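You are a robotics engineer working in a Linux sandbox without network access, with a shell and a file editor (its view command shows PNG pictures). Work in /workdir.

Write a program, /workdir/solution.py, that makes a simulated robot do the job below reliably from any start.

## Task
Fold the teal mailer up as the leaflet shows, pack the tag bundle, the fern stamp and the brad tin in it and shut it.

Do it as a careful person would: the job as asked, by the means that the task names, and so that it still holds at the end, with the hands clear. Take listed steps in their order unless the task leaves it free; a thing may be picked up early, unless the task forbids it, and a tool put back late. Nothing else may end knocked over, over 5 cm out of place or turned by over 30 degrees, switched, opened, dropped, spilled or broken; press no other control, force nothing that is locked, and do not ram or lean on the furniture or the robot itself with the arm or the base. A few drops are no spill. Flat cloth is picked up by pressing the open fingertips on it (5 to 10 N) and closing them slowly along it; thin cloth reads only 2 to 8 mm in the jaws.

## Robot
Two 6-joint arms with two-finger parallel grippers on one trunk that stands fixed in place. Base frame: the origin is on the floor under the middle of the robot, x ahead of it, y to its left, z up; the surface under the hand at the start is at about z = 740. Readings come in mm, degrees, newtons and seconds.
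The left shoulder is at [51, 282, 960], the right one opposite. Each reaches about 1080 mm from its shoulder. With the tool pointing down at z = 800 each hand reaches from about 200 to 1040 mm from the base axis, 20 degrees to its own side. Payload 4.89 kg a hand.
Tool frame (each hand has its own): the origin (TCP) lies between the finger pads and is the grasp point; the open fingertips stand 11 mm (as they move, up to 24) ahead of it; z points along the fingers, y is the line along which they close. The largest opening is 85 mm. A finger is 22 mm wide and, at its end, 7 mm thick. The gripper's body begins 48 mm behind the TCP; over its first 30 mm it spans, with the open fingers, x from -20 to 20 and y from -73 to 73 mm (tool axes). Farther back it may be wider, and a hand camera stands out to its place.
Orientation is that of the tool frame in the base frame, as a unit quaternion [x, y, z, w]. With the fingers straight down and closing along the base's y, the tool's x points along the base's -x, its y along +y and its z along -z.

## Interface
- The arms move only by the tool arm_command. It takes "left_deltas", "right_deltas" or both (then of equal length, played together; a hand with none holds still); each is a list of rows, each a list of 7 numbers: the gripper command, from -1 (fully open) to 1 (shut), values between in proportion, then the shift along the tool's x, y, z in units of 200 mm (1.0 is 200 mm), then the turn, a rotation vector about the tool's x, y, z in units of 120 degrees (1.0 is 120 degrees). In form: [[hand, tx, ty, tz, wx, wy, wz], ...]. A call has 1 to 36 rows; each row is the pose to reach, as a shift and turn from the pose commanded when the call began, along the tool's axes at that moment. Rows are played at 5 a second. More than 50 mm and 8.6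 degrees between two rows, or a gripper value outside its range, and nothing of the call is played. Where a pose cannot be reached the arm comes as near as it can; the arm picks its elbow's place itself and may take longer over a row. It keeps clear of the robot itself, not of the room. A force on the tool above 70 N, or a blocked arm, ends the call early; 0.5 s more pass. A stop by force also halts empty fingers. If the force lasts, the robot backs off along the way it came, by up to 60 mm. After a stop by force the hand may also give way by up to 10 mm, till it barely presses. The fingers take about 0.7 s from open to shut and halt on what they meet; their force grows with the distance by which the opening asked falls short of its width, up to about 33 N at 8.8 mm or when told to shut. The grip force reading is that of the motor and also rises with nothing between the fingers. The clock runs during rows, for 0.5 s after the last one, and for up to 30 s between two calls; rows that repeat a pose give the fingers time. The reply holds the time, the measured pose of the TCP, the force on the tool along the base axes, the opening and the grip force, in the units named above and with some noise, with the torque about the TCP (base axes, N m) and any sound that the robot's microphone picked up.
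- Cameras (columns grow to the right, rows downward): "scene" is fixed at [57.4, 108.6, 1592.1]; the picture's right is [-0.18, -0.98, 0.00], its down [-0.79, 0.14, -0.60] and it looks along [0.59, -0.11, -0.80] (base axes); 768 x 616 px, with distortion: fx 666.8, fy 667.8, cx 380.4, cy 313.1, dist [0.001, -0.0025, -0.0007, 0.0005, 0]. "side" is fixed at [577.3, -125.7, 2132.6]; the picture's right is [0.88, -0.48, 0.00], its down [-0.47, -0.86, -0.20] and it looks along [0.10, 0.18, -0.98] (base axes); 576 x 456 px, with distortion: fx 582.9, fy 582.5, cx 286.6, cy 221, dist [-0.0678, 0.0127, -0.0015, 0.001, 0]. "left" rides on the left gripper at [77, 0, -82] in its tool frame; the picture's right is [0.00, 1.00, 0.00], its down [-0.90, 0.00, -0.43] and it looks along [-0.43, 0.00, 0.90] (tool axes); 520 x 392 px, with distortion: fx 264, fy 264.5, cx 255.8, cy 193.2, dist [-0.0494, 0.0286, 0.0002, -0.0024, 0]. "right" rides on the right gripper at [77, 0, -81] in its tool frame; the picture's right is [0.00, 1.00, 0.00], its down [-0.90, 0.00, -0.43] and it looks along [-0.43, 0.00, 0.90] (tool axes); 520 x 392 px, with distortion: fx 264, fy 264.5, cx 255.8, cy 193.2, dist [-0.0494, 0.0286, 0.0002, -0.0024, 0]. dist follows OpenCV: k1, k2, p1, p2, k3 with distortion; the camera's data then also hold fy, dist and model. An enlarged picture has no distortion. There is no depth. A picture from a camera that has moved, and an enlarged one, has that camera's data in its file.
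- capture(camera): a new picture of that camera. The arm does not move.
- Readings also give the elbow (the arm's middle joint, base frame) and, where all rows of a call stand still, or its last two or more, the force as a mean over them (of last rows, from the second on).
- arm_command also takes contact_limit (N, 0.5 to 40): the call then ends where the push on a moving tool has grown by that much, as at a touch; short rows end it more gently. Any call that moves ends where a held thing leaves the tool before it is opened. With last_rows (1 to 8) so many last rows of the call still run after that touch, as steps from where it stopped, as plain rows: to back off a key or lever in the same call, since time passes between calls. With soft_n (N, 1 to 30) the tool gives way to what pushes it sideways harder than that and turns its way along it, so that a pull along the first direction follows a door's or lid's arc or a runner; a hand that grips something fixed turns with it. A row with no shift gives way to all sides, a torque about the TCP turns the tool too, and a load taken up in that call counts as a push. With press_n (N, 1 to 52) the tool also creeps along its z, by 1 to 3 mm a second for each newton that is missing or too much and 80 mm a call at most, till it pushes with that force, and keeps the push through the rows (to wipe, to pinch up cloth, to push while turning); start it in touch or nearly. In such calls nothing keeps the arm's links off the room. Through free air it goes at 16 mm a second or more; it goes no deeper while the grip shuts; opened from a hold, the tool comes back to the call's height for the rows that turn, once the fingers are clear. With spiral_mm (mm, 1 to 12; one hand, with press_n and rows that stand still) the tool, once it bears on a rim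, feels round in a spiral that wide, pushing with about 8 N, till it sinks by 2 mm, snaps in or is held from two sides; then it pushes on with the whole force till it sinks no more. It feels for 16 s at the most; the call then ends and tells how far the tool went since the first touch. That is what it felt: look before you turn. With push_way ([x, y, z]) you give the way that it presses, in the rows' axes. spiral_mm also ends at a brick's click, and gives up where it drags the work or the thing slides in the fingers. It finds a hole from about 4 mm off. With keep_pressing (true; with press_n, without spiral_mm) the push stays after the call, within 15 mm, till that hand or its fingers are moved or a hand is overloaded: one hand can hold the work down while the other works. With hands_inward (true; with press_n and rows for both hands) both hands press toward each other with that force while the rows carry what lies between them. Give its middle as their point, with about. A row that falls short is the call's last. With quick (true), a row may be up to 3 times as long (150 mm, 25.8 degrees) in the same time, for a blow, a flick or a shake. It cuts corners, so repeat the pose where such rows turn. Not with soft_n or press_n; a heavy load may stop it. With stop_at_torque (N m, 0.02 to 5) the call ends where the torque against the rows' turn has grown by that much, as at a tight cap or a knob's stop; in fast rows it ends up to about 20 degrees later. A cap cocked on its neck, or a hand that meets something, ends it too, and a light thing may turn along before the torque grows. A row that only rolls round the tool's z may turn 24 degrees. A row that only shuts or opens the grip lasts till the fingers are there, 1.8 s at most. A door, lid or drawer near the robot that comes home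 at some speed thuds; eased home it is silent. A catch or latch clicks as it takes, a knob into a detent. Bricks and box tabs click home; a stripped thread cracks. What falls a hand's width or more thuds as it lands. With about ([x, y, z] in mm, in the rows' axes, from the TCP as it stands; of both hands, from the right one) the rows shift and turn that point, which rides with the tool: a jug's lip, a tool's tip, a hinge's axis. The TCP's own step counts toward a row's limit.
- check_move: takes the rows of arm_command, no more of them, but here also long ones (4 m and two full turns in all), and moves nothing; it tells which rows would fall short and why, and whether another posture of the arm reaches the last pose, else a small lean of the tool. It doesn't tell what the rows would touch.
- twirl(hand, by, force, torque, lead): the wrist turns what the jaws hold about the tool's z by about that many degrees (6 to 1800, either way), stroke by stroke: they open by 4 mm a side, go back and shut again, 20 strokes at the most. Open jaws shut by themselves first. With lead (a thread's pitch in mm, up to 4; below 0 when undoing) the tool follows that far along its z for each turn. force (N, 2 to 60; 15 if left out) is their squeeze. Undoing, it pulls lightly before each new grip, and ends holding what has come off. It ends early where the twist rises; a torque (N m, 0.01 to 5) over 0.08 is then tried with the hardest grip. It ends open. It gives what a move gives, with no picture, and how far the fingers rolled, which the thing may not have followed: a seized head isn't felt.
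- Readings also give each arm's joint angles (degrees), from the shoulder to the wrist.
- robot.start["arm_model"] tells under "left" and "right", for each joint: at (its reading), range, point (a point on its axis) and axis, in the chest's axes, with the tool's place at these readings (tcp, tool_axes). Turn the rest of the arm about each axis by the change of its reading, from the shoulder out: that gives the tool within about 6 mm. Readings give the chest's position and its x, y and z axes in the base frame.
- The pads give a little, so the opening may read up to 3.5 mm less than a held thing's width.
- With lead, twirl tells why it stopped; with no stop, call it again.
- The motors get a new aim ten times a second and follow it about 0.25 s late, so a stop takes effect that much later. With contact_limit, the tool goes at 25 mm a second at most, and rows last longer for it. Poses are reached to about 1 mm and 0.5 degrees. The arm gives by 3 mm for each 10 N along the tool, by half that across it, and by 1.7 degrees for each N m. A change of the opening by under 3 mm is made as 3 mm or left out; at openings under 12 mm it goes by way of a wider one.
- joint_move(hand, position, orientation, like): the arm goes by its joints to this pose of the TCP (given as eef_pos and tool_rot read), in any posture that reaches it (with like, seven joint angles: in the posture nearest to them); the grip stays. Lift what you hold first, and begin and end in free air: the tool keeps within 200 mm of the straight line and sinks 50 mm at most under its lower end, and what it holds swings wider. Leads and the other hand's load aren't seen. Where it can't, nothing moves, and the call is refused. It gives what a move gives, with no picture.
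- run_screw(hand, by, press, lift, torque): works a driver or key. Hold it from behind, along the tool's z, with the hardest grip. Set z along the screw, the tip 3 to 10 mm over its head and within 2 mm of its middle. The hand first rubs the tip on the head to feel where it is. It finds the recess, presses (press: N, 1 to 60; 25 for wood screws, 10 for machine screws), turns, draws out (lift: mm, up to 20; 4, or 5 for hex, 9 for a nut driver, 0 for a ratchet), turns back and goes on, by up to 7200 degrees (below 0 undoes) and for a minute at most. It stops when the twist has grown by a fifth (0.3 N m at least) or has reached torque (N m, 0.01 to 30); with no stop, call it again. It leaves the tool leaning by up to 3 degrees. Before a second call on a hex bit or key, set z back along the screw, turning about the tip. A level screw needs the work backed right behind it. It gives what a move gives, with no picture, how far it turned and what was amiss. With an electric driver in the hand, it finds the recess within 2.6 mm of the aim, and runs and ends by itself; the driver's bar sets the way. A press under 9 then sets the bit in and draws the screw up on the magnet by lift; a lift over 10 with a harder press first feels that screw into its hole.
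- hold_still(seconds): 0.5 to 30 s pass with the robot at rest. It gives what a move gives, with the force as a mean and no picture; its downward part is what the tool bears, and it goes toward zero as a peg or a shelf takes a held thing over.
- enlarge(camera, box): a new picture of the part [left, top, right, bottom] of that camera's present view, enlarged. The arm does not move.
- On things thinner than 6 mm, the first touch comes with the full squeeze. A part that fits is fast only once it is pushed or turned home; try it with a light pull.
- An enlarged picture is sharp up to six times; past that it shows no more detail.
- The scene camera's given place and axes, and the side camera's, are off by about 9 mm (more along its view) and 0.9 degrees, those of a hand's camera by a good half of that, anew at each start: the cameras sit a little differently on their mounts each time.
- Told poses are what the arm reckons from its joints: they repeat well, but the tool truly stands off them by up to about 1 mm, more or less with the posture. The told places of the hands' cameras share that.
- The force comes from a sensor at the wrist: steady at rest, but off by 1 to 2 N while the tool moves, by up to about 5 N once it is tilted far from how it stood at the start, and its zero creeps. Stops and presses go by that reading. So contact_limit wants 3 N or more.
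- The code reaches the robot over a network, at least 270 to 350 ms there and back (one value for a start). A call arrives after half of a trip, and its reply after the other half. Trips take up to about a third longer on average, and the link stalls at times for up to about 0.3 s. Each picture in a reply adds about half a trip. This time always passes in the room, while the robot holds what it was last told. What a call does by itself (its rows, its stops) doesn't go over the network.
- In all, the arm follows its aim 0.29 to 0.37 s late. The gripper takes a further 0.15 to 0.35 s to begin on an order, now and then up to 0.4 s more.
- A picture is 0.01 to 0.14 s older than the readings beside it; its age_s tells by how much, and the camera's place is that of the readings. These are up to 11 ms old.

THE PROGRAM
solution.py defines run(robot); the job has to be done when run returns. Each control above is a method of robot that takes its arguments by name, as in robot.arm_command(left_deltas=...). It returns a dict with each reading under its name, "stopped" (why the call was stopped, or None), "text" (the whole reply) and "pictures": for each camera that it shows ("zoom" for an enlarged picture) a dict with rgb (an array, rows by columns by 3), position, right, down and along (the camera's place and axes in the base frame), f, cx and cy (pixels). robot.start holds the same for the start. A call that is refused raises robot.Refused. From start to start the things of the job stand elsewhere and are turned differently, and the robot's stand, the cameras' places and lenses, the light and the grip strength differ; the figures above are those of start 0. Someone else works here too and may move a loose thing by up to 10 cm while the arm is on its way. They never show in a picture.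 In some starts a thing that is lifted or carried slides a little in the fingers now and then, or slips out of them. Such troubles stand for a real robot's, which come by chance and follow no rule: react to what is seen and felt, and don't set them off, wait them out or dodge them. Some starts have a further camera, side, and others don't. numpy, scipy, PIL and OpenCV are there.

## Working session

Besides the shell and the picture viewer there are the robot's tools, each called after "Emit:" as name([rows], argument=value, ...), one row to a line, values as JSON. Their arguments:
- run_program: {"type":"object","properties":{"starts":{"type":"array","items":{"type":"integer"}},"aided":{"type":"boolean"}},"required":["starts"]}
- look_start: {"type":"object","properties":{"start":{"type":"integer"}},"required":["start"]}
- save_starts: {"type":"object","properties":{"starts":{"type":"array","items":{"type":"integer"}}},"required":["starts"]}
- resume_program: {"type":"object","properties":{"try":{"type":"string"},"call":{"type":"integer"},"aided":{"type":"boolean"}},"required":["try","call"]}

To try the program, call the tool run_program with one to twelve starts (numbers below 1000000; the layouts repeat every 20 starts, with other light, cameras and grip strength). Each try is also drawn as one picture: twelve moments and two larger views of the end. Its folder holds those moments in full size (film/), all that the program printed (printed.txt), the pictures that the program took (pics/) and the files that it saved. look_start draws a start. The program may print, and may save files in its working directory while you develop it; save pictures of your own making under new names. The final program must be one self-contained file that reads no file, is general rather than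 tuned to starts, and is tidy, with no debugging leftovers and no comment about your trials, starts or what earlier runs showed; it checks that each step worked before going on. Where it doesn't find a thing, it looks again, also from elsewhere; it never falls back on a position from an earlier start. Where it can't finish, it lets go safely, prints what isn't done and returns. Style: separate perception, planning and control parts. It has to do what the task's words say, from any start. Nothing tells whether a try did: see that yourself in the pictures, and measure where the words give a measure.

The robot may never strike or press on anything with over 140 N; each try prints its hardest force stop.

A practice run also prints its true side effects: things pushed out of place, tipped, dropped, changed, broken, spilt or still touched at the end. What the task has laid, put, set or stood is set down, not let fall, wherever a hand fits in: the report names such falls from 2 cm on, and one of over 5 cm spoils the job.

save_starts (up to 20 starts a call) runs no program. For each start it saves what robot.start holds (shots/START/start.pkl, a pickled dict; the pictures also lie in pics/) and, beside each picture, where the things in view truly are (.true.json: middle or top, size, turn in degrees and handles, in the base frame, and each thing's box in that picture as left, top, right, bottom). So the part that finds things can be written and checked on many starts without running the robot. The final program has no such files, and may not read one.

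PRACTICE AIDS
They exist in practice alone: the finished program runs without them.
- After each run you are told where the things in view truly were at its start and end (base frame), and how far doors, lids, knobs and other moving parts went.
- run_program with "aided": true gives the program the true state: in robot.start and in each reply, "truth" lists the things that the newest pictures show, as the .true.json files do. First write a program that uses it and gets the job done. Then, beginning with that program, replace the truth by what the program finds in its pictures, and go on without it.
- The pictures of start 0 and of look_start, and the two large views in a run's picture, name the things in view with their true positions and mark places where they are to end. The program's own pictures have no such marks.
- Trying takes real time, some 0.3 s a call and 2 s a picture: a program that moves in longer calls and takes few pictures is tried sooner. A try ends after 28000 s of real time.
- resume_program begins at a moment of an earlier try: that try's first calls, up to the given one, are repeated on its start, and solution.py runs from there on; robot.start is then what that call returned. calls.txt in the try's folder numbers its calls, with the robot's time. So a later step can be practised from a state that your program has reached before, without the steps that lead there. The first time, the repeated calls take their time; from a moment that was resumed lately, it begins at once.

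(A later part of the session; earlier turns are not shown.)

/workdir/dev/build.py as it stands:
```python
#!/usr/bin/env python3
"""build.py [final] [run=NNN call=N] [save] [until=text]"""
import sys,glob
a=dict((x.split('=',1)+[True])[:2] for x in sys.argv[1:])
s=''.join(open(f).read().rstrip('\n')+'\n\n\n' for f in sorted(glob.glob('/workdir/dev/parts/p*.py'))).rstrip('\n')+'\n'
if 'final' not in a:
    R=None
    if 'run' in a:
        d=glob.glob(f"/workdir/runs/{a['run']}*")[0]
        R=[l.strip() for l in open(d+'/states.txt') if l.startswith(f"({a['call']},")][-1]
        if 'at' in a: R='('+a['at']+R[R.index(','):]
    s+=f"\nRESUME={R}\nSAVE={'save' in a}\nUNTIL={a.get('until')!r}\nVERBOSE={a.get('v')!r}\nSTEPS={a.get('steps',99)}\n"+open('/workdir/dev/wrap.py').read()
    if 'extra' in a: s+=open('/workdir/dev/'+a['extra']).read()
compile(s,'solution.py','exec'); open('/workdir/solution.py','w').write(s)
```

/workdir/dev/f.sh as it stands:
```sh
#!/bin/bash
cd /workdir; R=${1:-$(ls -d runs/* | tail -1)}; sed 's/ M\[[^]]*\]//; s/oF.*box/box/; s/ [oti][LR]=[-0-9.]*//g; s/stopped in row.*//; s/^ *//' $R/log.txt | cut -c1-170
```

```bash
cd /workdir; sed -n 430,820p dev/parts/p3*.py
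```

```text
class BackWall(Step):
    """The back wall springs back, so one hand keeps it up till the other has locked it with a side wall."""
    words = "raise the back wall and roll a side wall in"
    result = property(lambda self: {"back": 90, **side_wall(self.side)})

    def done(self, scene):
        return any(SideWall(side).done(scene) for side in SIDES)

    def ready(self, scene):
        """A side flap that has been lifted is in the way of the lever."""
        return scene.mailer.angle(("outer", -self.side)) < 10

    def outcomes(self):
        return [self.result] + [{"back": back, **side_wall(self.side, shape)}
                                for back in range(0, 90, 8) for shape in (FLAT, RAISED, SPRUNG)]

    def works(self, scene):
        return [Lever(scene.mailer, 1, -self.side)]

    def holds(self, mailer):
        if mailer.rolled(self.side):
            return [Pinch(mailer, flip, (self.side * u, -HALF_DEPTH, 38), V, 1) for u in (40, 50) for flip in FLIPS]
        return [Press(mailer, flip, (self.side * 135, 0), 90 - 90 * self.side, lean)
                for lean in (20, 10) for flip in FLIPS]

    def shapes(self, mailer):
        return [mailer.folded({"back": angle}) for angle in (50, 88)]


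class SideWall(Step):
    words = "roll the {} side wall in"
    result = property(lambda self: side_wall(self.side))

    def outcomes(self):
        return [side_wall(self.side, shape) for shape in (LOCKED, FLAT, RAISED, SPRUNG)]

    def works(self, scene):
        return [SideGrip.on(scene.mailer, self.side)]

    def holds(self, mailer):
        return [Pinch(mailer, 1, (-self.side * 84.7, -20, 22), -U, 3)]


@dataclass(frozen=True)
class Pack(Step):
    name: str
    result = {}

    def __str__(self):
        return f"pack the {self.name}"

    def done(self, scene):
        return self.name in scene.packed

    def after(self, scene):
        return scene.with_packed(self.name, min(ITEMS[self.name].berths, key=scene.taken).spot)

    def works(self, scene):
        item = scene.items[self.name]
        return [ItemGrip(scene.mailer, 1, self.name, item.face.size, berth,
                         item.place(0, 0, angle - 90 * berth.lengthwise), slant, scene.taken(berth))
                for slant in (0, 6, 12) for berth in ITEMS[self.name].berths
                for angle in range(0, 360, 30 if item.face.round else 180)]

    def holds(self, mailer):
        return standbys(mailer)


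class LidStep(Step):
    def holds(self, mailer):
        return rim_presses(mailer, -self.side)


class Wing(LidStep):
    words = "bend the {} wing in"
    result = property(lambda self: {("wing", self.side): 52})

    def ready(self, scene):
        """A half bent wing would be in the way of the holding hand."""
        return not Wing(-self.side).done(scene) or WingCrease(-self.side).done(scene)

    def works(self, scene):
        return [Fork(scene.mailer, self.side, ("wing", self.side), (self.side * 117, 168.5, 0), V, 105, 54, 40)]


class WingCrease(LidStep):
    words, leeway = "crease the {} wing", 8
    result = property(lambda self: {("wing", self.side): 93})

    def ready(self, scene):
        return Wing(self.side).done(scene)

    def works(self, scene):
        return [WingSqueeze(scene.mailer, flip, self.side) for flip in FLIPS]


class Tuck(LidStep):
    words, result = "bend the tuck flap", {"tuck": 40}

    def works(self, scene):
        return [Fork(scene.mailer, flip, "tuck", (self.side * 20, 246.3, 0), heading(90 - self.side * slant), 90, 43)
                for slant in (0, 30) for flip in FLIPS]


class Shut(LidStep):
    words, result, leeway = "shut the lid", {"lid": 91, "tuck": 88}, 5

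    def outcomes(self):
        return [self.result] + [{"lid": lid, "tuck": tuck} for lid in range(0, 90, 5) for tuck in (35, 60, 88)]

    def works(self, scene):
        return [LidGrip(scene.mailer, flip, self.side * 15) for flip in FLIPS]


def on_both_sides(*kinds):
    return [kind(side) for kind in kinds for side in (1, -1)]


STAGES = [on_both_sides(FrontWall), on_both_sides(FrontEar, BackEar), on_both_sides(BackWall), on_both_sides(SideWall),
          *([Pack(1, name)] for name in ITEMS),
          on_both_sides(Wing, WingCrease), on_both_sides(Tuck), on_both_sides(Shut)]


def due_stages(scene):
    """The steps that are not done, by stages; within a stage any of them may come first."""
    stages = [[step for step in stage if step.ready(scene) and not step.done(scene)] for stage in STAGES]
    return [stage for stage in stages if stage]


# ---- choosing hands, grips, places and routes ----------------------------------------

@dataclass(frozen=True)
class Plan:
    """The working hand, the grips of both hands, and the least room (mm) that they leave."""
    slack: float = -99.0
    hand: str = None
    work: Grip = None
    hold: Grip = None
    step: Step = None


def joint_slack(joints):
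    """Roughly how many mm an arm may still move before it meets a limit or a singular posture."""
    stretch = (UPPER_ARM + FOREARM) * (1 - cos(joints[:, 2] / 2))
    return np.minimum(stretch, 3 * np.minimum(joints - JOINT_LOW, JOINT_HIGH - joints).min(1))


def room_slack(scene, balls):
    """For each set of an arm's balls, how far it is from the room; the fingers may touch the table."""
    body = balls[:, :-FINGER_BALLS]
    beside = np.maximum(-scene.on_table(body[..., :3]), 0) if scene.table else 0
    over_table = np.hypot(beside, np.maximum(body[..., 2] - TABLE_Z, 0)) - body[..., 3]
    return np.minimum(scene.clearance(balls).min(1), over_table.min(1))


def gaps_from(balls, others):
    """For each set of an arm's balls, how far it is from where the robot would stop it for the other arm."""
    flat, others = balls.reshape(-1, 4), others.reshape(-1, 4)
    radii, other_radii = (np.interp(some[:, 3], (0, 24, 42, 58), (0, 24, 48, 96)) for some in (flat, others))
    gaps = cdist(flat[:, :3], others[:, :3]) - radii[:, None] - other_radii
    return gaps.reshape(len(balls), -1).min(1)


def rate(scene, hand, grips, shapes, floor):
    """The grips with more slack than `floor`: the slack, the grip, and the balls that cover the arm on its path."""
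    footings = [min(grip.top_rating, scene.on_table(grip.footing()).min()) for grip in grips]
    if max(footings) <= floor:
        return []
    paths = [grip.key_poses() for grip in grips]
    poses = [pose for path in paths for pose in path]
    joints = inverse_kinematics(hand, poses)
    reached = ~np.isnan(joints).any(1)
    joints = np.nan_to_num(joints)
    balls = body_balls(hand, joints, [pose.opening for pose in poses])
    slacks = np.min([np.where(reached, joint_slack(joints), -np.inf), room_slack(scene, balls),
                     *(20 + 3 * shape.clearance(balls[:, grips[0].clear_of_card]).min(1) for shape in shapes)], axis=0)
    spans = np.split(np.arange(len(poses)), np.cumsum([len(path) for path in paths])[:-1])
    return [(slack, grip, balls[rows]) for grip, footing, rows in zip(grips, footings, spans)
            if (slack := min(footing, slacks[rows].min())) > floor
            and np.abs(np.diff(joints[rows, 5])).max(initial=0) < 180]


def plan_pair(scene, works, holds, shapes, hands=HANDS, floor=-99.0, enough=AMPLE):
    """The pair of grips with the most slack, if that is above `floor`; of near equals, the earliest."""
    best = Plan()
    for hand in hands:
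        rated_works = rate(scene, hand, works, shapes, floor)
        rated_holds = rate(scene, other(hand), holds, shapes, floor) if rated_works else []
        pairs = itertools.product(rated_holds, rated_works)
        for (hold_slack, hold, hold_balls), (work_slack, work, work_balls) in pairs:
            if min(work_slack, hold_slack) > floor:
                slack = min(work_slack, hold_slack, gaps_from(work_balls, hold_balls).min())
                if slack > floor:
                    best, floor = Plan(slack, hand, work, hold), slack + 1
                if best.slack >= enough:
                    return best
    return best


def plan_step(scene, steps, floor=-99.0, enough=AMPLE):
    """The best plan for one of some steps."""
    best = Plan()
    for step in steps:
        mailer = scene.mailer
        plan = plan_pair(scene.without(step.name) if isinstance(step, Pack) else scene, step.works(scene),
                         step.holds(mailer), step.shapes(mailer), HANDS[::-step.side], max(floor, best.slack), enough)
        if isinstance(step, BackWall) and plan.work:
            rolling = plan_pair(scene, [SideGrip.on(mailer, step.side)], [LeverHold(mailer, 1, -step.side)], [],
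                                [other(plan.hand)], floor)
            plan = replace(plan, slack=min(plan.slack, rolling.slack))
        if plan.slack > best.slack:
            best = replace(plan, step=step)
        if best.slack >= enough:
            break
    return best


def worth_of_place(scene):
    """How many steps can be done well, one after another, where the mailer lies; the last counts in part."""
    count = 0
    while stages := due_stages(scene):
        plan = plan_step(scene, stages[0], GOOD if count else 0.0, GOOD)
        if plan.slack < GOOD:
            return count + max(plan.slack, 0.0) / GOOD
        scene, count = plan.step.after(scene), count + 1
    return count


def card_slack(scene, places):
    """For each place, how far the card would be from the furniture and the loose items."""
    mailer = scene.mailer
    points = mailer.local(np.vstack([frame.point(np.vstack([AREA_SAMPLES[name], EDGE_SAMPLES[name][0][::3]]))
                                     for name, frame in mailer.panels.items()]))
    return np.array([scene.clearance(np.pad(place.point(points), ((0, 0), (0, 1)))).min() for place in places])


def handles(mailer):
    """Where upright card can be pinched: the fingertips' place and the line that they close along."""
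    ears = [((s * EAR_HINGE, 80, 18), U) for s in SIDES
            if mailer.angle(("back ear", s)) > 70 and mailer.angle("back") < 15]
    return ears + [((s * 35, -HALF_DEPTH, 38), V) for s in SIDES if mailer.angle("front") > 70]


def plan_slide(scene, goal):
    """A pinch by which one hand can slide the mailer to a place."""
    mailer = scene.mailer
    places = [Place(mailer.x + share * (goal.x - mailer.x), mailer.y + share * (goal.y - mailer.y),
                    mailer.yaw + share * wrap(goal.yaw - mailer.yaw)) for share in np.linspace(0, 1, 9)]
    gaps = card_slack(scene, places)
    if gaps.min() < min(gaps[0] - 2, 8):
        return Plan()
    slides = [Slide(mailer, flip, tips, across, 1, places) for tips, across in handles(mailer) for flip in FLIPS]
    return plan_pair(scene, slides, standbys(mailer.at(places[4])), [mailer], floor=GOOD / 2)


def plan_better_place(scene, rng, tries=250):
    """A plan to slide the mailer to where more of the coming steps can be done well."""
    mailer, best, most = scene.mailer, Plan(), worth_of_place(scene) + 0.2
    places = [scene.table.place(*drawn) for drawn in rng.uniform((-300, -175, -50), (250, 150, 70), (12 * tries, 3))]
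    places = [place for place, gap in zip(places, card_slack(scene, places)) if gap > 12]
    for place in places[:tries]:
        worth = worth_of_place(replace(scene, mailer=mailer.at(place))) * (1 - mailer.distance(place) / 2000)
        if worth > most and (plan := plan_slide(scene, place)).work:
            best, most = plan, worth
    return best


def plan_next(scene, rng):
    """The next step where the mailer lies; failing that, a slide to a better place or a handle for that."""
    plan = plan_step(scene, due_stages(scene)[0])
    if plan.slack >= GOOD:
        return plan
    if not handles(scene.mailer):
        return max(plan, plan_step(scene, on_both_sides(BackEar)), key=lambda option: option.slack)
    slide = plan_better_place(scene, rng)
    return slide if slide.work else plan


def plan_lookouts(scene, roll=0, flips=FLIPS, distance=300):
    """Poses from which the two hands look at the mailer from its two sides."""
    left, right = ([Lookout(scene.mailer, flip * side, 90 - side * azimuth, roll, distance + farther)
                    for farther in (0, 120) for azimuth in (100, 130, 70, 160, 40, 190) for flip in flips]
                   for side in SIDES)
    plan = plan_pair(scene, left, right, [scene.mailer], ["left"], floor=BARE)
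    if not plan.work:
        return rest_poses()
    return {"left": plan.work.key_poses()[0], "right": plan.hold.key_poses()[0]}


def rest_poses(ahead=380, aside=380):
    return {hand: tool_at(Place(ahead, side * aside, 0), 350 * UP, UP, V, OPEN) for hand, side in zip(HANDS, (1, -1))}


def free_room(scene, hand, joints, opening, load, others):
    """For each row of joints, how far the arm is from the room, the card and the other arm's balls."""
    balls = body_balls(hand, joints, [opening] * len(joints), load)
    card = scene.mailer.clearance(balls).min(1) if scene.mailer else np.inf
    return np.minimum(np.minimum(room_slack(scene, balls), card), gaps_from(balls, others)), balls


def ways_to_tray(scene, start):
    """Ways over the table from a point to the tray, also round the lid; short ones that keep off its edge first."""
    mailer = scene.mailer
    detours = [[]] + [[mailer.point((u * np.sign(mailer.local(start)[0]), 60, 0))] for u in (250, 310)]
    ways = [np.array([start, *detour, *mailer.point([radius * heading(angle), -15 * V])])
            for radius in (130, 165, 200, 260) for angle in range(0, 360, 8) for detour in detours]
    return sorted(ways, key=lambda way: np.linalg.norm(np.diff(way, axis=0), axis=1).sum()
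                  + 20 * np.maximum(35 - scene.on_table(way), 0).sum())


def plan_carry(scene, hand, grip, others):
    """A low, level path into the tray, on which a thing that slips does not fall far; or None."""
    mailer = scene.mailer
    turns = wrap(mailer.yaw - grip.pick.yaw) + np.array([0, 360, -360])
    for way, angle in itertools.product(ways_to_tray(scene, grip.pick.origin), turns[np.abs(turns) < 270]):
        points = np.vstack([way[0]] + [np.linspace(a, b, 2 + int(np.linalg.norm(b - a) / 30))[1:]
                                       for a, b in zip(way, way[1:])])
        from_tray = outside_by(mailer.local(points)[:, :2], PANELS["base"].outline)
        heights = np.interp(from_tray - grip.length / 2, (35, 75), (90, 40))
        shares = np.minimum(np.arange(len(points)) / max(1, len(points) - 5), 1)
        path = [grip.over(Place(*point[:2], grip.pick.yaw + share * angle), height, grip.tight,
                          (1 - share) * grip.slant) for point, share, height in zip(points, shares, heights)]
        joints = inverse_kinematics(hand, path)
        if np.isnan(joints).any() or np.abs(np.diff(joints[:, 5])).max() > 90 or joint_slack(joints).min() < BARE:
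            continue
        room = free_room(scene, hand, joints, grip.width, grip.length, others)[0]
        if room.min() > min(room[0] - 2, room[-1] - 2, 6):
            return path + [grip.putting(90, grip.tight)]
    return None


def plan_lift(hand, pose, others):
    """Poses that take a hand off the card, as far as its reach and the other arm's balls allow."""
    way = unit(UP - pose.axes[:, 2]) if pose.opening < 30 else UP
    path = [pose.moved(way * rise) for rise in (6, 30, 60, 90)]
    joints = np.nan_to_num(inverse_kinematics(hand, [pose, *path]))
    gaps = gaps_from(body_balls(hand, joints, [pose.opening] * len(joints)), others)
    free = (joint_slack(joints) > 0) & (gaps >= min(gaps[0], 0))
    return list(itertools.compress(path, np.logical_and.accumulate(free[1:])))


def plan_route(scene, hand, start, goal, others, load, rng):
    """Poses that lead an arm from one pose to another, clear of the scene and of the other arm's balls; or None."""
    def slack(joints):
        room, balls = free_room(scene, hand, joints, max(start.opening, goal.opening), load, others)
        return np.minimum(room, (balls[..., 2] - balls[..., 3]).min(1) - TABLE_Z - 20)

    def between(a, b):
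        return np.linspace(a, b, 2 + int(np.abs(b - a).max() / 2))

    ends = inverse_kinematics(hand, [start, goal])
    if np.isnan(ends).any():
        return None
    if gaps_from(body_balls(hand, ends[1:], [goal.opening]), others)[0] < 0:
        return None
    margins = np.minimum(slack(ends) - 2, 20)

    def free(joints):
        from_ends = np.abs(joints[:, None] - ends).max(-1)
        return slack(joints) > np.minimum((margins + from_ends / 2).min(1), 20)

    nodes = np.linspace(*ends, 300) + rng.normal(0, 1, (300, 6)) * rng.uniform(3, 30, (300, 1)) * (1, 1, 1, 1, 0.5, 2)
    nodes = nodes[joint_slack(nodes) > 0]
    raised = inverse_kinematics(hand, [clear for pose in (start, goal) for distance in (50, 120, 200)
                                       for clear in (pose.moved(distance * UP), pose.drawn_back(distance))])
    nodes = np.vstack([raised[~np.isnan(raised).any(1)], nodes])
    nodes = np.vstack([ends, nodes[free(nodes)]])
    lengths = cdist(nodes * (2, 2, 1, 1, 1, 0.3), nodes * (2, 2, 1, 1, 1, 0.3)) + 5
    for _ in range(400):
        before = dijkstra(lengths, indices=0, return_predecessors=True)[1]
        if before[1] < 0:
            break
        chain = [1]
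        while chain[0]:
            chain.insert(0, before[chain[0]])
        legs = [between(nodes[a], nodes[b]) for a, b in zip(chain, chain[1:])]
        blocked = [k for k, leg in enumerate(legs) if not free(leg).all()]
        if not blocked:
            positions, axes, _ = forward_kinematics(hand, np.vstack([leg[:-1:2] for leg in legs]))
            return [Pose(position, frame, goal.opening) for position, frame in zip(positions, axes)] + [goal]
        for k in blocked:
            lengths[chain[k], chain[k + 1]] = lengths[chain[k + 1], chain[k]] = 0
    return None
```

```bash
cd /workdir; grep -n "STOP\|heard" runs/084_start118/log.txt | sed -n 1,40p | cut -c1-170; python3 dev/build.py run=084_start118 call=206 v=wall steps=1; for r in runs/084_*; do echo $r; grep packed $r/log.txt | tail -1 | cut -c1-200; done
```

```text
6:   #49 STOP stopped in row 4 (left hand): the held thing left the tool; the commanded pose is now the measured one
14:   #103 STOP stopped in row 4 (right hand): the held thing left the tool; the commanded pose is now the measured one
19:   #134 STOP stopped in row 4 (left hand): the held thing left the tool; the commanded pose is now the measured one
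24:   #169 STOP stopped in row 4 (right hand): the held thing left the tool; the commanded pose is now the measured one
29:   #199 STOP stopped in row 4 (right hand): the held thing left the tool; the commanded pose is now the measured one
37:   #247 STOP stopped in row 4 (right hand): the held thing left the tool; the commanded pose is now the measured one
39:   #284 STOP stopped in row 2 (right hand): the held thing left the tool; the commanded pose is now the measured one
40:   #287 STOP stopped in row 5 (right hand): the held thing left the tool; the commanded pose is now the measured one
41:   #288 STOP stopped in row 3 (right hand): the held thing left the tool; the commanded pose is now the measured one
42:   #294 STOP stopped in row 4 (right hand): the held thing left the tool; the commanded pose is now the measured one
43:   #295 STOP stopped in row 3 (right hand): the held thing left the tool; the commanded pose is now the measured one
44:   #301 STOP stopped in row 4 (right hand): the held thing left the tool; the commanded pose is now the measured one
45:   #302 STOP stopped in row 3 (right hand): the held thing left the tool; the commanded pose is now the measured one
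46:   #308 STOP stopped in row 4 (right hand): the held thing left the tool; the commanded pose is now the measured one
47:   #314 STOP stopped in row 4 (right hand): the held thing left the tool; the commanded pose is now the measured one
48:   #315 STOP stopped in row 3 (right hand): the held thing left the tool; the commanded pose is now the measured one
49:   #321 STOP stopped in row 4 (right hand): the held thing left the tool; the commanded pose is now the measured one
50:   #327 STOP stopped in row 4 (right hand): the held thing left the tool; the commanded pose is now the measured one
51:   #497 STOP stopped in row 4 (right hand): the held thing left the tool; the commanded pose is now the measured one
52:   #512 STOP stopped in row 4 (right hand): the force on the tool passed its limit at 76 N (the readings are from after the
runs/084_start100
   packed [(array([44.5,  3.3, 11. ]), 95, 0), (array([-15.3,  22.5,  11. ]), -1, 0), (array([-14.5, -23.6,  11. ]), -97, 0)]
runs/084_start101
   packed [(array([45.2,  2.9, 11. ]), 97, 0), (array([-14.9, -21.3,  11. ]), 0, 0), (array([-16.9,  22. ,  11. ]), 19, 0)]
runs/084_start102
   packed [(array([47.7,  0.6, 11. ]), -88, 0), (array([-15.2,  25.1,  11. ]), 180, 0), (array([-15.6, -24.5,  11. ]), 87, 0)]
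runs/084_start103
   packed [(array([46.4,  3.1, 11. ]), 96, 0), (array([-15. , -20.4,  11. ]), 0, 0), (array([-15.3,  23.9,  11. ]), 74, 0)]
runs/084_start104
   packed [(array([40.5,  3.6, 11. ]), 93, 0), (array([-15.3,  24.4,  11. ]), 0, 0), (array([-14.8,  20.5,  28. ]), -76, 0)]
runs/084_start105
   packed [(array([46.6,  2.5, 11. ]), 91, 0), (array([-16.4,  23.7,  11. ]), 0, 0), (array([-14.8, -22.6,  11. ]), 19, 0)]
runs/084_start106
   packed [(array([45.5,  2.4, 11. ]), 97, 0), (array([-15.4, -22.6,  11. ]), 179, 0), (array([-16. ,  20.7,  11. ]), -97, 0)]
runs/084_start107
   packed [(array([45.9,  1.8, 11. ]), 96, 0), (array([-15.6, -19.8,  11. ]), -179, 0), (array([-17.2,  21.2,  11. ]), -18, 0)]
runs/084_start108
   packed [(array([47.8,  2.1, 11. ]), -90, 0), (array([-15.6,  24.6,  11. ]), 0, 0), (array([-15.1, -23.4,  11. ]), 126, 0)]
runs/084_start109
   packed [(array([47.9,  1.7, 11. ]), 96, 0), (array([-15.1, -18.9,  11. ]), 179, 0), (array([-14.9,  23. ,  11. ]), 116, 0)]
runs/084_start118
runs/084_start119
   packed [(array([48. ,  2.3, 11. ]), 93, 0), (array([-14.6, -19.5,  11. ]), 0, 0), (array([-14.8,  21.9,  11. ]), -14, 0)]
```

Emit:
resume_program(try="084_start118", call=206, aided=true)

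```text
start 118: the program ran to its end; ended at 1059 s after 231 calls; force stops 0; side effects: none; picture: runs/085_start118/film.png
truly, at the start (base frame, mm): teal mailer middle [414.0, 156.0, 741.0], turned -40.0 degrees; tag bundle middle [813.0, -110.0, 748.0], turned -41.0 degrees; teal mailer inside top [416.0, 159.0, 743.0], turned -40.0 degrees; fern stamp middle [630.0, -90.0, 748.0], turned 35.0 degrees; brad tin middle [676.0, -146.0, 748.0], turned -135.0 degrees; teal mailer lid middle [523.0, 285.0, 741.0], turned to -0.0 degrees (shut 90.0, open 0.0); teal mailer right lid wing middle [600.0, 219.0, 741.0], turned to 0.0 degrees (shut 90.0, open 0.0); teal mailer back wall middle [469.0, 221.0, 741.0], turned to -0.0 degrees (shut 90.0, open 0.0); teal mailer tuck flap middle [574.0, 345.0, 741.0], turned to -0.0 degrees (shut 90.0, open 0.0); teal mailer right back ear middle [550.0, 150.0, 741.0], turned to 0.0 degrees (shut 90.0, open 0.0); teal mailer left lid wing middle [445.0, 350.0, 741.0], turned to 0.0 degrees (shut 90.0, open 0.0); notched top rail middle [930.0, -442.0, 752.0], turned 45.0 degrees; teal mailer left back ear middle [386.0, 289.0, 741.0], turned to 0.0 degrees (shut 90.0, open 0.0); notched top rail middle [969.0, -403.0, 752.0], turned 45.0 degrees; teal mailer right outer wall middle [507.0, 77.0, 741.0], turned to -0.0 degrees (shut 90.0, open 0.0); yellow fence card middle [1020.0, -352.0, 803.0], turned -45.0 degrees
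truly, at the end (base frame, mm): teal mailer middle [465.0, 158.0, 741.0], turned -67.0 degrees; tag bundle middle [813.0, -110.0, 748.0], turned -41.0 degrees; teal mailer inside top [469.0, 160.0, 743.0], turned -67.0 degrees; fern stamp middle [630.0, -90.0, 748.0], turned 35.0 degrees; brad tin middle [676.0, -146.0, 748.0], turned -135.0 degrees; teal mailer tuck flap middle [521.0, 182.0, 938.0], turned to -0.0 degrees (shut 90.0, open 0.0); teal mailer right lid wing middle [558.0, 88.0, 858.0], turned to -1.1 degrees (shut 90.0, open 0.0); teal mailer left lid wing middle [477.0, 274.0, 858.0], turned to 0.0 degrees (shut 90.0, open 0.0); teal mailer lid middle [517.0, 181.0, 858.0], turned to -0.2 degrees (shut 90.0, open 0.0); teal mailer right wall top middle [499.0, 80.0, 808.0], turned to 92.2 degrees (shut 90.0, open 0.0); teal mailer right outer wall middle [501.0, 77.0, 775.0], turned to 89.6 degrees (shut 90.0, open 0.0); teal mailer right inner wall middle [498.0, 84.0, 776.0], turned to 87.2 degrees (shut 90.0, open 0.0); teal mailer right back ear middle [527.0, 92.0, 774.0], turned to 89.4 degrees (shut 90.0, open 0.0); teal mailer left front ear middle [404.0, 226.0, 774.0], turned to 86.8 degrees (shut 90.0, open 0.0); teal mailer left back ear middle [459.0, 249.0, 774.0], turned to 87.1 degrees (shut 90.0, open 0.0); teal mailer front wall middle [417.0, 138.0, 775.0], turned to 88.7 degrees (shut 90.0, open 0.0)
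truly, parts that move: teal mailer lid turns from 90 (shut) to 0 (open) degrees: -0 at the start, -0.2 to 0.1 on the way, -0.2 at the end; teal mailer right lid wing turns from 90 (shut) to 0 (open) degrees: 0 at the start, -2.2 to 0.1 on the way, -1.1 at the end; teal mailer back wall turns from 90 (shut) to 0 (open) degrees: -0 at the start, -0.1 to 91.3 on the way, 87.5 at the end; teal mailer tuck flap turns from 90 (shut) to 0 (open) degrees: -0 at the start, -0 to -0 on the way, -0 at the end; teal mailer right back ear turns from 90 (shut) to 0 (open) degrees: 0 at the start, 0 to 168.9 on the way, 89.4 at the end; teal mailer left lid wing turns from 90 (shut) to 0 (open) degrees: 0 at the start, 0 to 0.1 on the way, 0 at the end; teal mailer left back ear turns from 90 (shut) to 0 (open) degrees: 0 at the start, 0 to 169.4 on the way, 87.1 at the end; teal mailer right outer wall turns from 90 (shut) to 0 (open) degrees: -0 at the start, -0.1 to 90.4 on the way, 89.6 at the end
ENDED Lost('until')
```

```bash
cd /workdir; sed 's/ M\[[^]]*\]//; s/oF.*box/box/; s/stopped in row.*//; s/^ *//' runs/085_start118/log.txt | cut -c1-170 | sed -n 28,200p; ls dev; cat dev/build.py
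```

```text
.247 r [136.1  -1.6  58.1] o60.0 F[-2.1  0.5 -1. ] box[-0.1 -0.6]0.1 
.248 r [135.6  -0.3  94.7] o60.0 F[-1.7  0.6 -1.2] box[ 0.1 -0.2]0.1 
.249 r [190.5  -4.8 102.7] o84.8 F[-0.7 -0.2 -0.6] box[ 0.1 -0.2]0.1 wR=-1.4
back 88.3/88.6 #253 t=694 err [ 0.4 -0.6] 0.6 
.254 r [191.8  -5.1   9.4] o84.8 F[-0.7  0.6  0.3] box[-0.4  0.6]-0.8 
.255 r [192.3  -4.8   1.9] o85.6 F[ 0.1 -0.4  6. ] box[-0.4  0.6]-0.8 
.256 r [187.   -4.7   2.4] o85.6 F[7.6 0.8 2.4] box[-0.5  0.4]-0.8 
.257 r [186.6  -5.4   6.7] o85.6 F[ 7.5 -1.  -0.1] box[-0.7  0.4]-0.8 B=89.8 iR=1.6
.258 r [186.1  -4.5  12.7] o85.2 F[ 4.7  0.2 -0.6] box[-0.7  0.4]-0.8 oR=1.6 tR=3.3 iR=3.1
.259 r [184.6  -5.   20.9] o85.2 F[ 5.6 -0.3  0.3] box[-0.9  0.5]-0.8 B=90.9 tR=6.5 iR=6.4
.260 r [181.7  -5.   29.9] o85.2 F[ 4.8 -0.4  0.2] box[-0.9  0.5]-1.0 tR=10.7 iR=10.6
.261 r [176.8  -4.9  39.7] o85.2 F[ 4.2 -0.2  1. ] box[-0.9  0.5]-1.0 tR=15.3 iR=15.1
.262 r [169.7  -4.5  48.6] o85.2 F[ 3.6 -1.3  1.1] box[-0.9  0.5]-0.8 oR=-0.0 tR=18.3 iR=23.7
.263 r [195.1  -5.1  48.7] o84.8 F[-1.3  0.4 -0.4] box[-1.1  0.6]-1.0 tR=3.7 iR=6.6
.264 r [227.   -5.   12.6] o30.4 F[-2.6  0.4 -0.4] box[-1.1  0.6]-1.0 
.265 r [ 61.7  -5.  125.7] o30.4 F[-1.7  0.1  0.4] box[-1.1  0.6]-1.0 tR=13.4 iR=16.8
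.266 r [188.7  -4.7  65.5] o30.4 F[-2.6  0.7 -0.6] box[-0.9  0.5]-1.0 oR=33.7 tR=5.0 iR=7.7
.267 r [256.9 -10.3  98. ] o50.4 F[-3.1  1.  -0.6] box[-0.9  0.5]-1.0 tR=3.6 iR=6.3
.272 r [240.1 -10.   53.8] o50.4 F[-2.4  0.3 -0.3] box[-2.5  0.3]-0.6 
.273 r [209.8  -9.9  72.1] o50.4 F[ 0.2 -1.1  1.7] box[-2.5  0.3]-0.6 tR=17.7 iR=23.1
.274 r [190.8  -9.9  88. ] o50.4 F[-0.7  1.5  1.5] box[-2.5  0.3]-0.6 
.275 r [169.8 -10.   96.7] o50.9 F[-1.   0.2  1.9] box[-2.5  0.1]-0.6 oR=41.2 tR=20.8 iR=27.6
.276 r [139.6 -10.   84.2] o50.4 F[-2.1  0.8  0.1] box[-2.5  0.1]-0.6 beL=90.9 oR=65.8 tR=11.3 iR=22.1
.277 r [118.4  -9.5  69.2] o50.4 F[-1.2  0.2  0.1] box[-2.5  0.1]-0.6 feR=88.8 oR=82.6 iR=20.6
.278 r [108.5  -9.8  69.7] o50.4 F[-0.8 -0.2 -0.2] box[-2.5  0.1]-0.9 oR=90.0
.279 r [100.1  -9.4  72.3] o51.6 F[-0.2  0.2  1.8] box[-2.5  0.1]-0.9 feR=90.1 beR=90.1 tR=18.3 iR=26.1
.280 r [ 91.9 -10.1  73.6] o52.4 F[1.7 1.2 1.4] box[-2.5  0.1]-0.9 tR=22.0 iR=32.9
.281 r [79.7 -9.4 72.2] o52.8 F[2.  0.7 2.2] box[-2.5  0.1]-0.9 tR=33.6 iR=39.3
.282 r [70.6 -9.3 56.5] o54.8 F[-0.2  0.5  3.3] box[-2.5  0.1]-0.9 tR=51.6 iR=40.5
.283 r [70.  -9.3 46.3] o51.1 F[-0.8  1.6  3.9] box[-2.6 -0.1]-1.0 oR=87.8 tR=74.8 iR=39.4
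.284 r [72.  -9.5 33.2] o44.4 F[-6.1  0.7  5. ] box[-2.6 -0.1]-1.0 oR=89.2 tR=98.5 iR=62.0 footR=(59.6,6.3|89.2,98.5,62.0)
.285 r [72.4 -9.1 20.1] o48.4 F[-12.8   0.9   8.5] box[-1.5 -0.1]-0.6 iR=63.2 footR=(60.7,6.0|89.2,98.3,63.2)
#286 STOP 
.286 r [77.7 -8.1 30. ] o45.1 F[-3.9  1.5  7.4] box[3.5 0.1]0.2 beL=88.2 footR=(60.8,5.9|89.2,98.1,63.5)
#287 STOP 
.287 r [79.8 -8.3 34.8] o42.8 F[-9.5  2.4  4.3] box[ 4.8 -0.4]0.2  footR=(60.8,6.0|89.2,98.0,63.6)
#288 STOP 
.288 r [80.2 -8.  36.5] o42.0 F[-14.1   2.9   7.4] box[ 4.6 -0.3]0.2 
#289 STOP 
.289 r [80.3 -7.9 35.9] o42.4 F[-17.4   1.6   8. ] box[ 4.9 -0.2]0.2  footR=(60.8,6.0|89.1,98.0,63.6)
#290 STOP 
.290 r [80.6 -7.8 35.1] o42.8 F[-18.5   2.    8.3] box[5.2 0.1]0.5  footR=(60.9,6.0|89.1,98.0,63.7)
#291 STOP 
.291 r [80.7 -7.6 35.6] o42.4 F[-19.8   2.5   6.5] box[ 5.6 -0. ]0.5 
#292 STOP 
.292 r [81.  -7.2 35. ] o42.8 F[-19.5   2.1   7.6] box[ 5.6 -0. ]0.7 beL=87.2 footR=(60.9,6.0|89.1,97.9,63.8)
#293 STOP 
.293 r [81.6 -7.1 36.2] o42.0 F[-18.1   1.3   9.6] box[ 5.6 -0. ]0.7 
#294 STOP 
.294 r [81.5 -7.  35.8] o42.4 F[-19.2   3.9   6.9] box[5.6 0.2]0.7 
#295 STOP 
.295 r [81.6 -7.  35.7] o42.0 F[-18.1   1.6   8.5] box[5.6 0.2]0.7 
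#296 STOP 
.296 r [81.6 -7.  35.8] o42.4 F[-18.    0.6   8.5] box[5.6 0.2]0.7 
#297 STOP 
.297 r [81.2 -7.  34.8] o42.8 F[-17.3   2.2   7. ] box[5.6 0.2]0.7  footR=(60.9,6.0|89.1,97.8,63.9)
#298 STOP 
.298 r [81.7 -6.8 36.2] o42.0 F[-16.7   1.6   8.2] box[5.6 0.2]0.7 
#299 STOP 
.299 r [81.4 -6.9 35.1] o42.8 F[-16.9   0.8   8.1] box[5.7 0.3]0.7 
#300 STOP 
.300 r [81.6 -6.8 35.6] o42.4 F[-16.8   1.8   7.5] box[5.7 0.3]0.7  footR=(61.0,6.0|89.1,97.8,64.0)
#301 STOP 
.301 r [81.6 -6.6 36.4] o42.0 F[-16.    0.5   7.6] box[5.7 0.3]0.7  footR=(60.9,6.0|89.1,97.7,64.0)
#302 STOP 
.302 r [81.5 -6.4 36.1] o42.4 F[-16.5   1.5   7.1] box[5.8 0.5]0.7 
#303 STOP 
.303 r [81.5 -6.3 36.4] o42.0 F[-14.8   1.8   6.7] box[5.8 0.5]0.7 
#304 STOP 
.304 r [81.5 -6.5 35.8] o42.4 F[-13.4   3.1   5.1] box[5.8 0.5]0.7  footR=(60.9,6.0|89.2,97.7,64.0)
#305 STOP 
.305 r [81.6 -6.5 36.1] o42.4 F[-13.8   1.4   6.5] box[5.8 0.5]0.7 
#306 STOP 
.306 r [81.8 -6.4 36.7] o42.0 F[-13.9   0.8   6.1] box[5.8 0.5]0.7 
#307 STOP 
.307 r [81.7 -6.3 36.6] o42.4 F[-15.2   0.7   7. ] box[5.9 0.9]0.7  footR=(60.9,6.0|89.1,97.7,64.0)
#308 STOP 
.308 r [81.5 -6.3 35.2] o42.8 F[-15.2   2.3   6.5] box[5.9 0.9]0.7 
#309 STOP 
.309 r [81.6 -6.1 36.2] o42.4 F[-12.8   1.7   5.5] box[5.9 0.9]0.7 
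#310 STOP 
.310 r [81.7 -6.2 36.5] o42.0 F[-13.3   1.9   6.2] box[5.9 0.9]1.0  footR=(61.0,6.0|89.1,97.8,64.0)
#311 STOP 
.311 r [81.6 -6.1 36. ] o42.4 F[-14.6   2.4   6.8] box[5.9 0.9]1.0  footR=(60.9,6.0|89.1,97.8,63.9)
#312 STOP 
.312 r [81.6 -6.  36.4] o42.0 F[-13.9   1.6   6.6] box[5.9 0.9]1.0 
#313 STOP 
.313 r [81.9 -6.3 36.8] o41.5 F[-13.3   1.2   6.1] box[5.9 0.9]1.0 
#314 STOP 
.314 r [81.5 -6.1 36. ] o42.4 F[-11.    2.2   4.1] box[5.9 0.9]1.0  footR=(60.9,5.9|89.2,97.8,63.9)
#315 STOP 
.315 r [81.7 -6.1 36.1] o42.0 F[-13.4   2.8   6.6] box[5.9 0.7]1.0  footR=(60.9,6.0|89.1,97.8,63.9)
#316 STOP 
.316 r [81.4 -6.1 35.7] o42.8 F[-10.9   2.3   4.5] box[5.9 0.7]1.0  footR=(60.9,5.9|89.2,97.8,63.9)
#317 STOP 
.317 r [81.5 -6.  36.3] o42.0 F[-9.5  2.5  4.2] box[5.9 0.7]1.0  footR=(60.9,5.9|89.2,97.9,63.8)
#318 STOP 
.318 r [81.4 -5.9 36.4] o42.4 F[-10.5   2.1   4. ] box[5.9 0.7]1.0 
#319 STOP 
.319 r [81.4 -5.7 36.3] o42.4 F[-11.8   0.9   5.9] box[5.7 0.8]1.0  footR=(60.9,6.0|89.1,97.9,63.8)
#320 STOP 
.320 r [81.4 -5.6 36.9] o42.0 F[-12.1   2.    6.5] box[5.7 0.8]1.0 
#321 STOP 
.321 r [81.6 -5.7 36.7] o41.5 F[-13.4   1.5   6.5] box[5.9 0.9]1.0 
#322 STOP 
.322 r [81.6 -5.7 37.1] o41.5 F[-12.6   1.1   6.9] box[5.9 0.9]1.0  footR=(60.8,6.0|89.1,97.9,63.7)
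#323 STOP 
.323 r [81.5 -5.8 36.6] o42.0 F[-13.3   0.6   6.3] box[5.9 0.9]1.0  footR=(60.9,6.0|89.1,98.0,63.7)
#324 STOP 
.324 r [81.4 -5.9 36.1] o42.0 F[-13.3   0.8   5.4] box[5.9 0.9]1.0 
#325 STOP 
.325 r [81.8 -5.6 37. ] o41.5 F[-11.8   1.5   6. ] box[6.  1.1]1.0 
#326 STOP 
.326 r [81.6 -5.9 36. ] o42.0 F[-12.8   1.6   6.4] box[6.  1.1]1.2 
#327 STOP 
.327 r [81.8 -5.8 37. ] o41.5 F[-12.9   0.7   6.2] box[6.  1.1]1.2 
#328 STOP 
.328 r [81.7 -5.9 36.5] o42.0 F[-12.8   1.8   6.5] box[6.2 1. ]1.2 
#329 STOP 
.329 r [81.8 -5.8 37.1] o41.5 F[-13.6   0.4   6.7] box[6.3 1.2]1.2 
#330 STOP 
.330 r [81.7 -5.7 35.5] o42.4 F[-13.    2.2   6.1] box[6.3 1.2]1.2 
#331 STOP 
.331 r [81.8 -6.  36.6] o42.0 F[-13.1   1.4   5.9] box[6.3 1.2]1.2 
#332 STOP 
.332 r [81.7 -5.9 36.3] o42.0 F[-11.7   2.1   5.9] box[6.3 1.2]1.2  footR=(60.8,6.0|89.1,98.0,63.6)
#333 STOP 
.333 r [81.7 -5.9 36.3] o42.4 F[-9.7  2.4  5.2] box[6.3 1.2]1.2 
#334 STOP 
.334 r [81.6 -5.8 36.7] o42.0 F[-10.4   1.6   4.7] box[6.3 1.2]1.2 
#335 STOP 
.335 r [81.7 -5.9 36.7] o42.0 F[-10.    1.9   5.4] box[6.3 1.2]1.2 
#336 STOP 
.336 r [81.9 -5.6 37.6] o41.2 F[-10.5   1.1   5.9] box[5.9 1.4]1.2 
#337 STOP 
.337 r [81.6 -5.5 36.1] o42.4 F[-10.7   1.5   5.3] box[6.1 1.3]1.2 
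#338 STOP 
.338 r [81.8 -5.8 36.6] o42.0 F[-10.7   1.5   6.2] box[6.1 1.3]1.2 
#339 STOP 
.339 r [81.8 -5.7 36.7] o41.5 F[-10.9   0.3   5.5] box[6.1 1.3]1.2  footR=(60.9,6.0|89.1,98.1,63.6)
#340 STOP 
.340 r [82.  -5.8 37.1] o41.5 F[-9.3  2.1  4.5] box[6.1 1.3]1.4 
#341 STOP 
.341 r [81.7 -5.6 36.5] o42.4 F[-8.4  2.1  3.4] box[6.1 1.3]1.4 
#342 STOP 
.342 r [81.7 -5.6 36.7] o42.0 F[-7.7  2.5  4.3] box[5.9 1.4]1.4  footR=(60.9,5.9|89.2,98.1,63.6)
#343 STOP 
.343 r [81.5 -5.5 37.2] o41.5 F[-8.4  1.6  5.1] box[5.9 1.4]1.4  footR=(60.9,6.0|89.1,98.1,63.6)
#344 STOP 
.344 r [81.4 -5.5 36.7] o42.0 F[-8.4  1.7  4.4] box[5.9 1.4]1.4 
#345 STOP 
.345 r [81.5 -5.4 37. ] o41.5 F[-8.4  2.2  4.2] box[5.9 1.4]1.4  footR=(60.8,6.0|89.1,98.1,63.5)
#346 STOP 
.346 r [82.  -5.3 36.6] o41.5 F[-10.7   2.5   5.9] box[6.2 1.7]1.4 
#347 STOP 
.347 r [81.6 -5.4 35.8] o42.4 F[-8.7  2.2  4.6] box[6.1 1.5]1.4 beL=86.3
#348 STOP 
.348 r [81.8 -5.3 36.9] o42.0 F[-7.6  2.4  4.1] box[6.2 1.7]1.4  footR=(60.9,6.0|89.1,98.1,63.6)
#349 STOP 
.349 r [81.7 -5.3 36.8] o42.0 F[-7.7  1.9  3.5] box[6.  1.7]1.7  footR=(60.8,6.0|89.1,98.1,63.5)
#350 STOP 
.350 r [81.7 -5.4 36.6] o42.4 F[-9.1  1.6  5. ] box[6.2 1.7]1.4 
#351 STOP 
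.351 r [81.8 -5.5 36.8] o42.0 F[-8.8  1.7  5. ] box[6.2 1.7]1.4 
#352 STOP 
.352 r [81.8 -5.2 37.4] o41.5 F[-7.9  1.2  4.8] box[6.  1.7]1.7 
#353 STOP 
.353 r [81.8 -5.3 37. ] o42.0 F[-6.6  3.2  3.4] box[6.  1.7]1.7 
#354 STOP 
.354 r [81.8 -5.5 36.5] o42.0 F[-7.7  2.3  3.5] box[6.2 1.7]1.7 
#355 STOP 
.355 r [81.7 -5.3 36.7] o42.0 F[-6.7  1.7  5. ] box[6.  1.7]1.7 
#356 STOP 
build.py
e1.py
e10.py
e11.py
e12.py
e13.py
e14.py
e15.py
e16.py
e17.py
e18.py
e19.py
e2.py
e20.py
e21.py
e22.py
e23.py
e24.py
e25.py
e26.py
e3.py
e4.py
e5.py
e6.py
e7.py
e8.py
e9.py
f.sh
kin0.py
last.sh
lib0.py
load.py
mk.sh
model0.py
ortho.py
parts
parts_066
parts_078
parts_old
steps0.py
steps1.py
steps2.py
steps3.py
v.sh
w.sh
wrap.py
x1.py
x2.py
x3.py
x4.py
x5.py
x6.py
#!/usr/bin/env python3
"""build.py [final] [run=NNN call=N] [save] [until=text]"""
import sys,glob
a=dict((x.split('=',1)+[True])[:2] for x in sys.argv[1:])
s=''.join(open(f).read().rstrip('\n')+'\n\n\n' for f in sorted(glob.glob('/workdir/dev/parts/p*.py'))).rstrip('\n')+'\n'
if 'final' not in a:
    R=None
    if 'run' in a:
        d=glob.glob(f"/workdir/runs/{a['run']}*")[0]
        R=[l.strip() for l in open(d+'/states.txt') if l.startswith(f"({a['call']},")][-1]
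        if 'at' in a: R='('+a['at']+R[R.index(','):]
    s+=f"\nRESUME={R}\nSAVE={'save' in a}\nUNTIL={a.get('until')!r}\nVERBOSE={a.get('v')!r}\nSTEPS={a.get('steps',99)}\n"+open('/workdir/dev/wrap.py').read()
    if 'extra' in a: s+=open('/workdir/dev/'+a['extra']).read()
compile(s,'solution.py','exec'); open('/workdir/solution.py','w').write(s)
```

```bash
cd /workdir; sed 's/ M\[[^]]*\]//; s/oF.*box/box/; s/stopped in row.*//; s/^ *//' runs/085_start118/log.txt | grep -v STOP | cut -c1-170 | awk '/^\.35[6-9]|^\.3[6-9]|^\.4|^[a-z#]/' | awk 'NR%3==0 || /heard|^[a-z]/' | tail -42; sed 's/ M\[[^]]*\]//; s/stopped in row.*//; s/^ *//' runs/085_start118/log.txt | grep "^\.2[4-9][0-9]" | sed 's/.*oF/oF/' | cut -c1-100 | sed -n '1,50p' | awk 'NR%3==0'
```

```text
raise the back wall and roll a side wall in [left slack 21] #206 real=0
aim moved=0.5 ov=0.95 #212 t=621 err [1.2 0.5] -0.0 
aim moved=0.9 ov=0.94 #218 t=628 err [0.2 0.9] -0.1 
back 0.0/-0.0 #222 t=628 err [0.3 0.8] -0.1 
back 20.0/20.1 #232 t=650 err [0.1 1.1] -0.1 
back 32.6/32.8 #242 t=670 err [0.3 1.3] -0.1 
back 88.3/88.6 #253 t=694 err [ 0.4 -0.6] 0.6 
.357 r [81.6 -5.5 36. ] o42.4 F[-6.7  1.9  3.5] box[6.2 1.7]1.7 
.360 r [81.7 -5.6 36.3] o42.4 F[-7.9  1.6  4.4] box[6.2 1.7]1.7 
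.363 r [82.  -5.3 37.2] o42.0 F[-6.7  1.9  4.2] box[6.2 1.7]1.7 
.366 r [81.9 -5.4 36.8] o42.0 F[-6.6  2.5  3. ] box[6.2 1.7]1.7 
.369 r [81.2 -5.7 36.4] o42.0 F[-5.1  2.5  2.2] box[5.8 1.6]1.7 
.372 r [81.5 -5.6 37.6] o41.2 F[-4.6  3.1  1.4] box[5.8 1.6]1.7 
.375 r [81.4 -5.8 36.6] o42.0 F[-5.5  2.4  2.2] box[6.1 1.9]2.0  footR=(60.8,6.0|89.1,98.1,63.5)
.378 r [81.5 -5.7 37.3] o41.5 F[-4.8  2.2  3. ] box[6.1 1.9]2.0 
.381 r [81.4 -5.8 37.3] o41.5 F[-6.   1.9  3.4] box[5.9 2. ]2.0 
.384 r [81.7 -5.6 36.8] o42.0 F[-6.6  2.1  2.5] box[6.5 1.8]2.0 
.387 r [81.6 -5.8 37.4] o41.5 F[-5.5  2.7  1.7] box[5.9 2. ]2.0 
.390 r [81.5 -6.  37.6] o41.2 F[-4.7  2.1  3. ] box[5.9 2. ]2.0 
.393 r [81.8 -5.8 37.1] o41.5 F[-6.5  1.2  4.3] box[6.5 1.8]2.0 
.396 r [81.4 -5.9 36.5] o42.0 F[-4.8  2.5  2.2] box[5.9 2. ]2.0  footR=(60.8,6.0|89.1,98.1,63.5)
.399 r [81.5 -6.3 37.5] o41.5 F[-4.9  1.8  4.9] box[5.9 2. ]2.0  footR=(60.9,6.0|89.1,98.1,63.6)
.402 r [81.4 -6.5 36.5] o42.0 F[-4.8  2.9  2.8] box[5.9 2. ]2.0 
.405 r [81.3 -6.  37. ] o41.5 F[-4.5  1.9  2.8] box[5.7 2.1]2.0 
.408 r [81.4 -6.3 37.3] o41.2 F[-4.3  3.   1.5] box[5.7 2.1]2.0 B=87.6
.411 r [81.3 -6.3 36.1] o42.0 F[-4.4  2.4  1.9] box[5.7 2.1]2.0  footR=(60.8,6.0|89.1,98.0,63.6)
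.414 r [81.5 -6.4 35.8] o42.4 F[-11.6   8.8  15. ] box[5.9 2. ]2.0  footR=(60.8,6.0|89.1,98.0,63.6)
.417 r [ 77.1 -10.1  15.4] o33.1 F[-0.   1.6  2.1] box[2.3 2.1]2.0 tR=98.4 iR=57.7 footR=(54.9,7.9|89.8,98.4,57.7)
.420 r [85.5 -9.5 26.8] o18.4 F[2.3 1.3 0.1] box[3.2 3.2]2.5 tR=78.2 iR=91.6 footR=(69.9,5.9|89.2,78.2,91.6)
.423 r [84.8 -9.6 20.1] o30.4 F[-0.6  0.7 -0.1] box[0.7 2.9]2.0 tR=77.8 iR=101.4 footR=(80.6,4.7|89.7,77.8,101.4)
#426 heard: click
.428 r [ 82.9 -10.3  84.9] o0.0 F[-0.6  1.1 -0.9] box[0.8 3.1]2.0 beL=87.2 footR=(80.6,3.0|89.6,92.2,87.2)
.431 r [ 82.6 -10.  175.1] o0.0 F[-0.1  1.1 -0.3] box[1.3 2.3]2.5 
inspect ov=0.91 #437 t=1057 err [1.5 1. ] 0.1 F=88/89 B=87/88 feL=86/87 beL=89/87 feR=88/89 beR=89/89 oR=90/90 tR=90/92 iR=90/87
oF[-2.5 -2.  27.5] oM[-5.2 -3.9  0.2] box[-0.1 -0.6]0.1 B=87.2 beL=90.0
oF[-1.9 -2.6 19.3] oM[3.7 2.  0.9] box[ 0.1 -0.2]0.1 
oF[-0.5 -1.6 18.4] oM[4.1 1.8 0.6] box[-0.4  0.6]-0.8 
oF[-2.7 -2.9 19.2] oM[3.8 1.4 1.1] box[-0.7  0.4]-0.8 oR=1.6 tR=3.3 iR=3.1
oF[-2.9 -2.5 19.7] oM[3.5 1.3 1.1] box[-0.9  0.5]-1.0 tR=15.3 iR=15.1
oF[-2.1  0.2 19.1] oM[3.1 1.6 1. ] box[-1.1  0.6]-1.0 
oF[-1.1  0.4 19.2] oM[3.1 1.7 0.7] box[-0.9  0.5]-1.0 tR=3.6 iR=6.3
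oF[-1.   0.4 19.3] oM[2.9 1.6 0.6] box[-2.5  0.3]-0.6 
oF[-0.8  0.5 19.2] oM[2.7 1.5 0.6] box[-2.5  0.1]-0.6 feR=88.8 oR=82.6 iR=20.6
oF[-1.2  1.2 18.4] oM[2.7 1.3 0.2] box[-2.5  0.1]-0.9 tR=22.0 iR=32.9
oF[-0.6  0.9 19.5] oM[2.3 1.4 0.3] box[-2.6 -0.1]-1.0 oR=87.8 tR=74.8 iR=39.4
oF[12.5 -6.8 20.9] oM[-4.6  0.1 -3.3] box[3.5 0.1]0.2 beL=88.2 footR=(60.8,5.9|89.2,98.1,63.5)
oF[17.4 -6.3 20.7] oM[-2.4 -0.3 -4.3] box[ 4.9 -0.2]0.2  footR=(60.8,6.0|89.1,98.0,63.6)
oF[20.9 -6.5 19.4] oM[-1.2 -0.4 -4.6] box[ 5.6 -0. ]0.7 beL=87.2 footR=(60.9,6.0|89.1,97.9,63.8)
oF[20.2 -7.5 24.1] oM[-3.2 -0.3 -4.5] box[5.6 0.2]0.7 
oF[20.2 -6.5 22.1] oM[-1.1 -0.7 -4.6] box[5.6 0.2]0.7 
```

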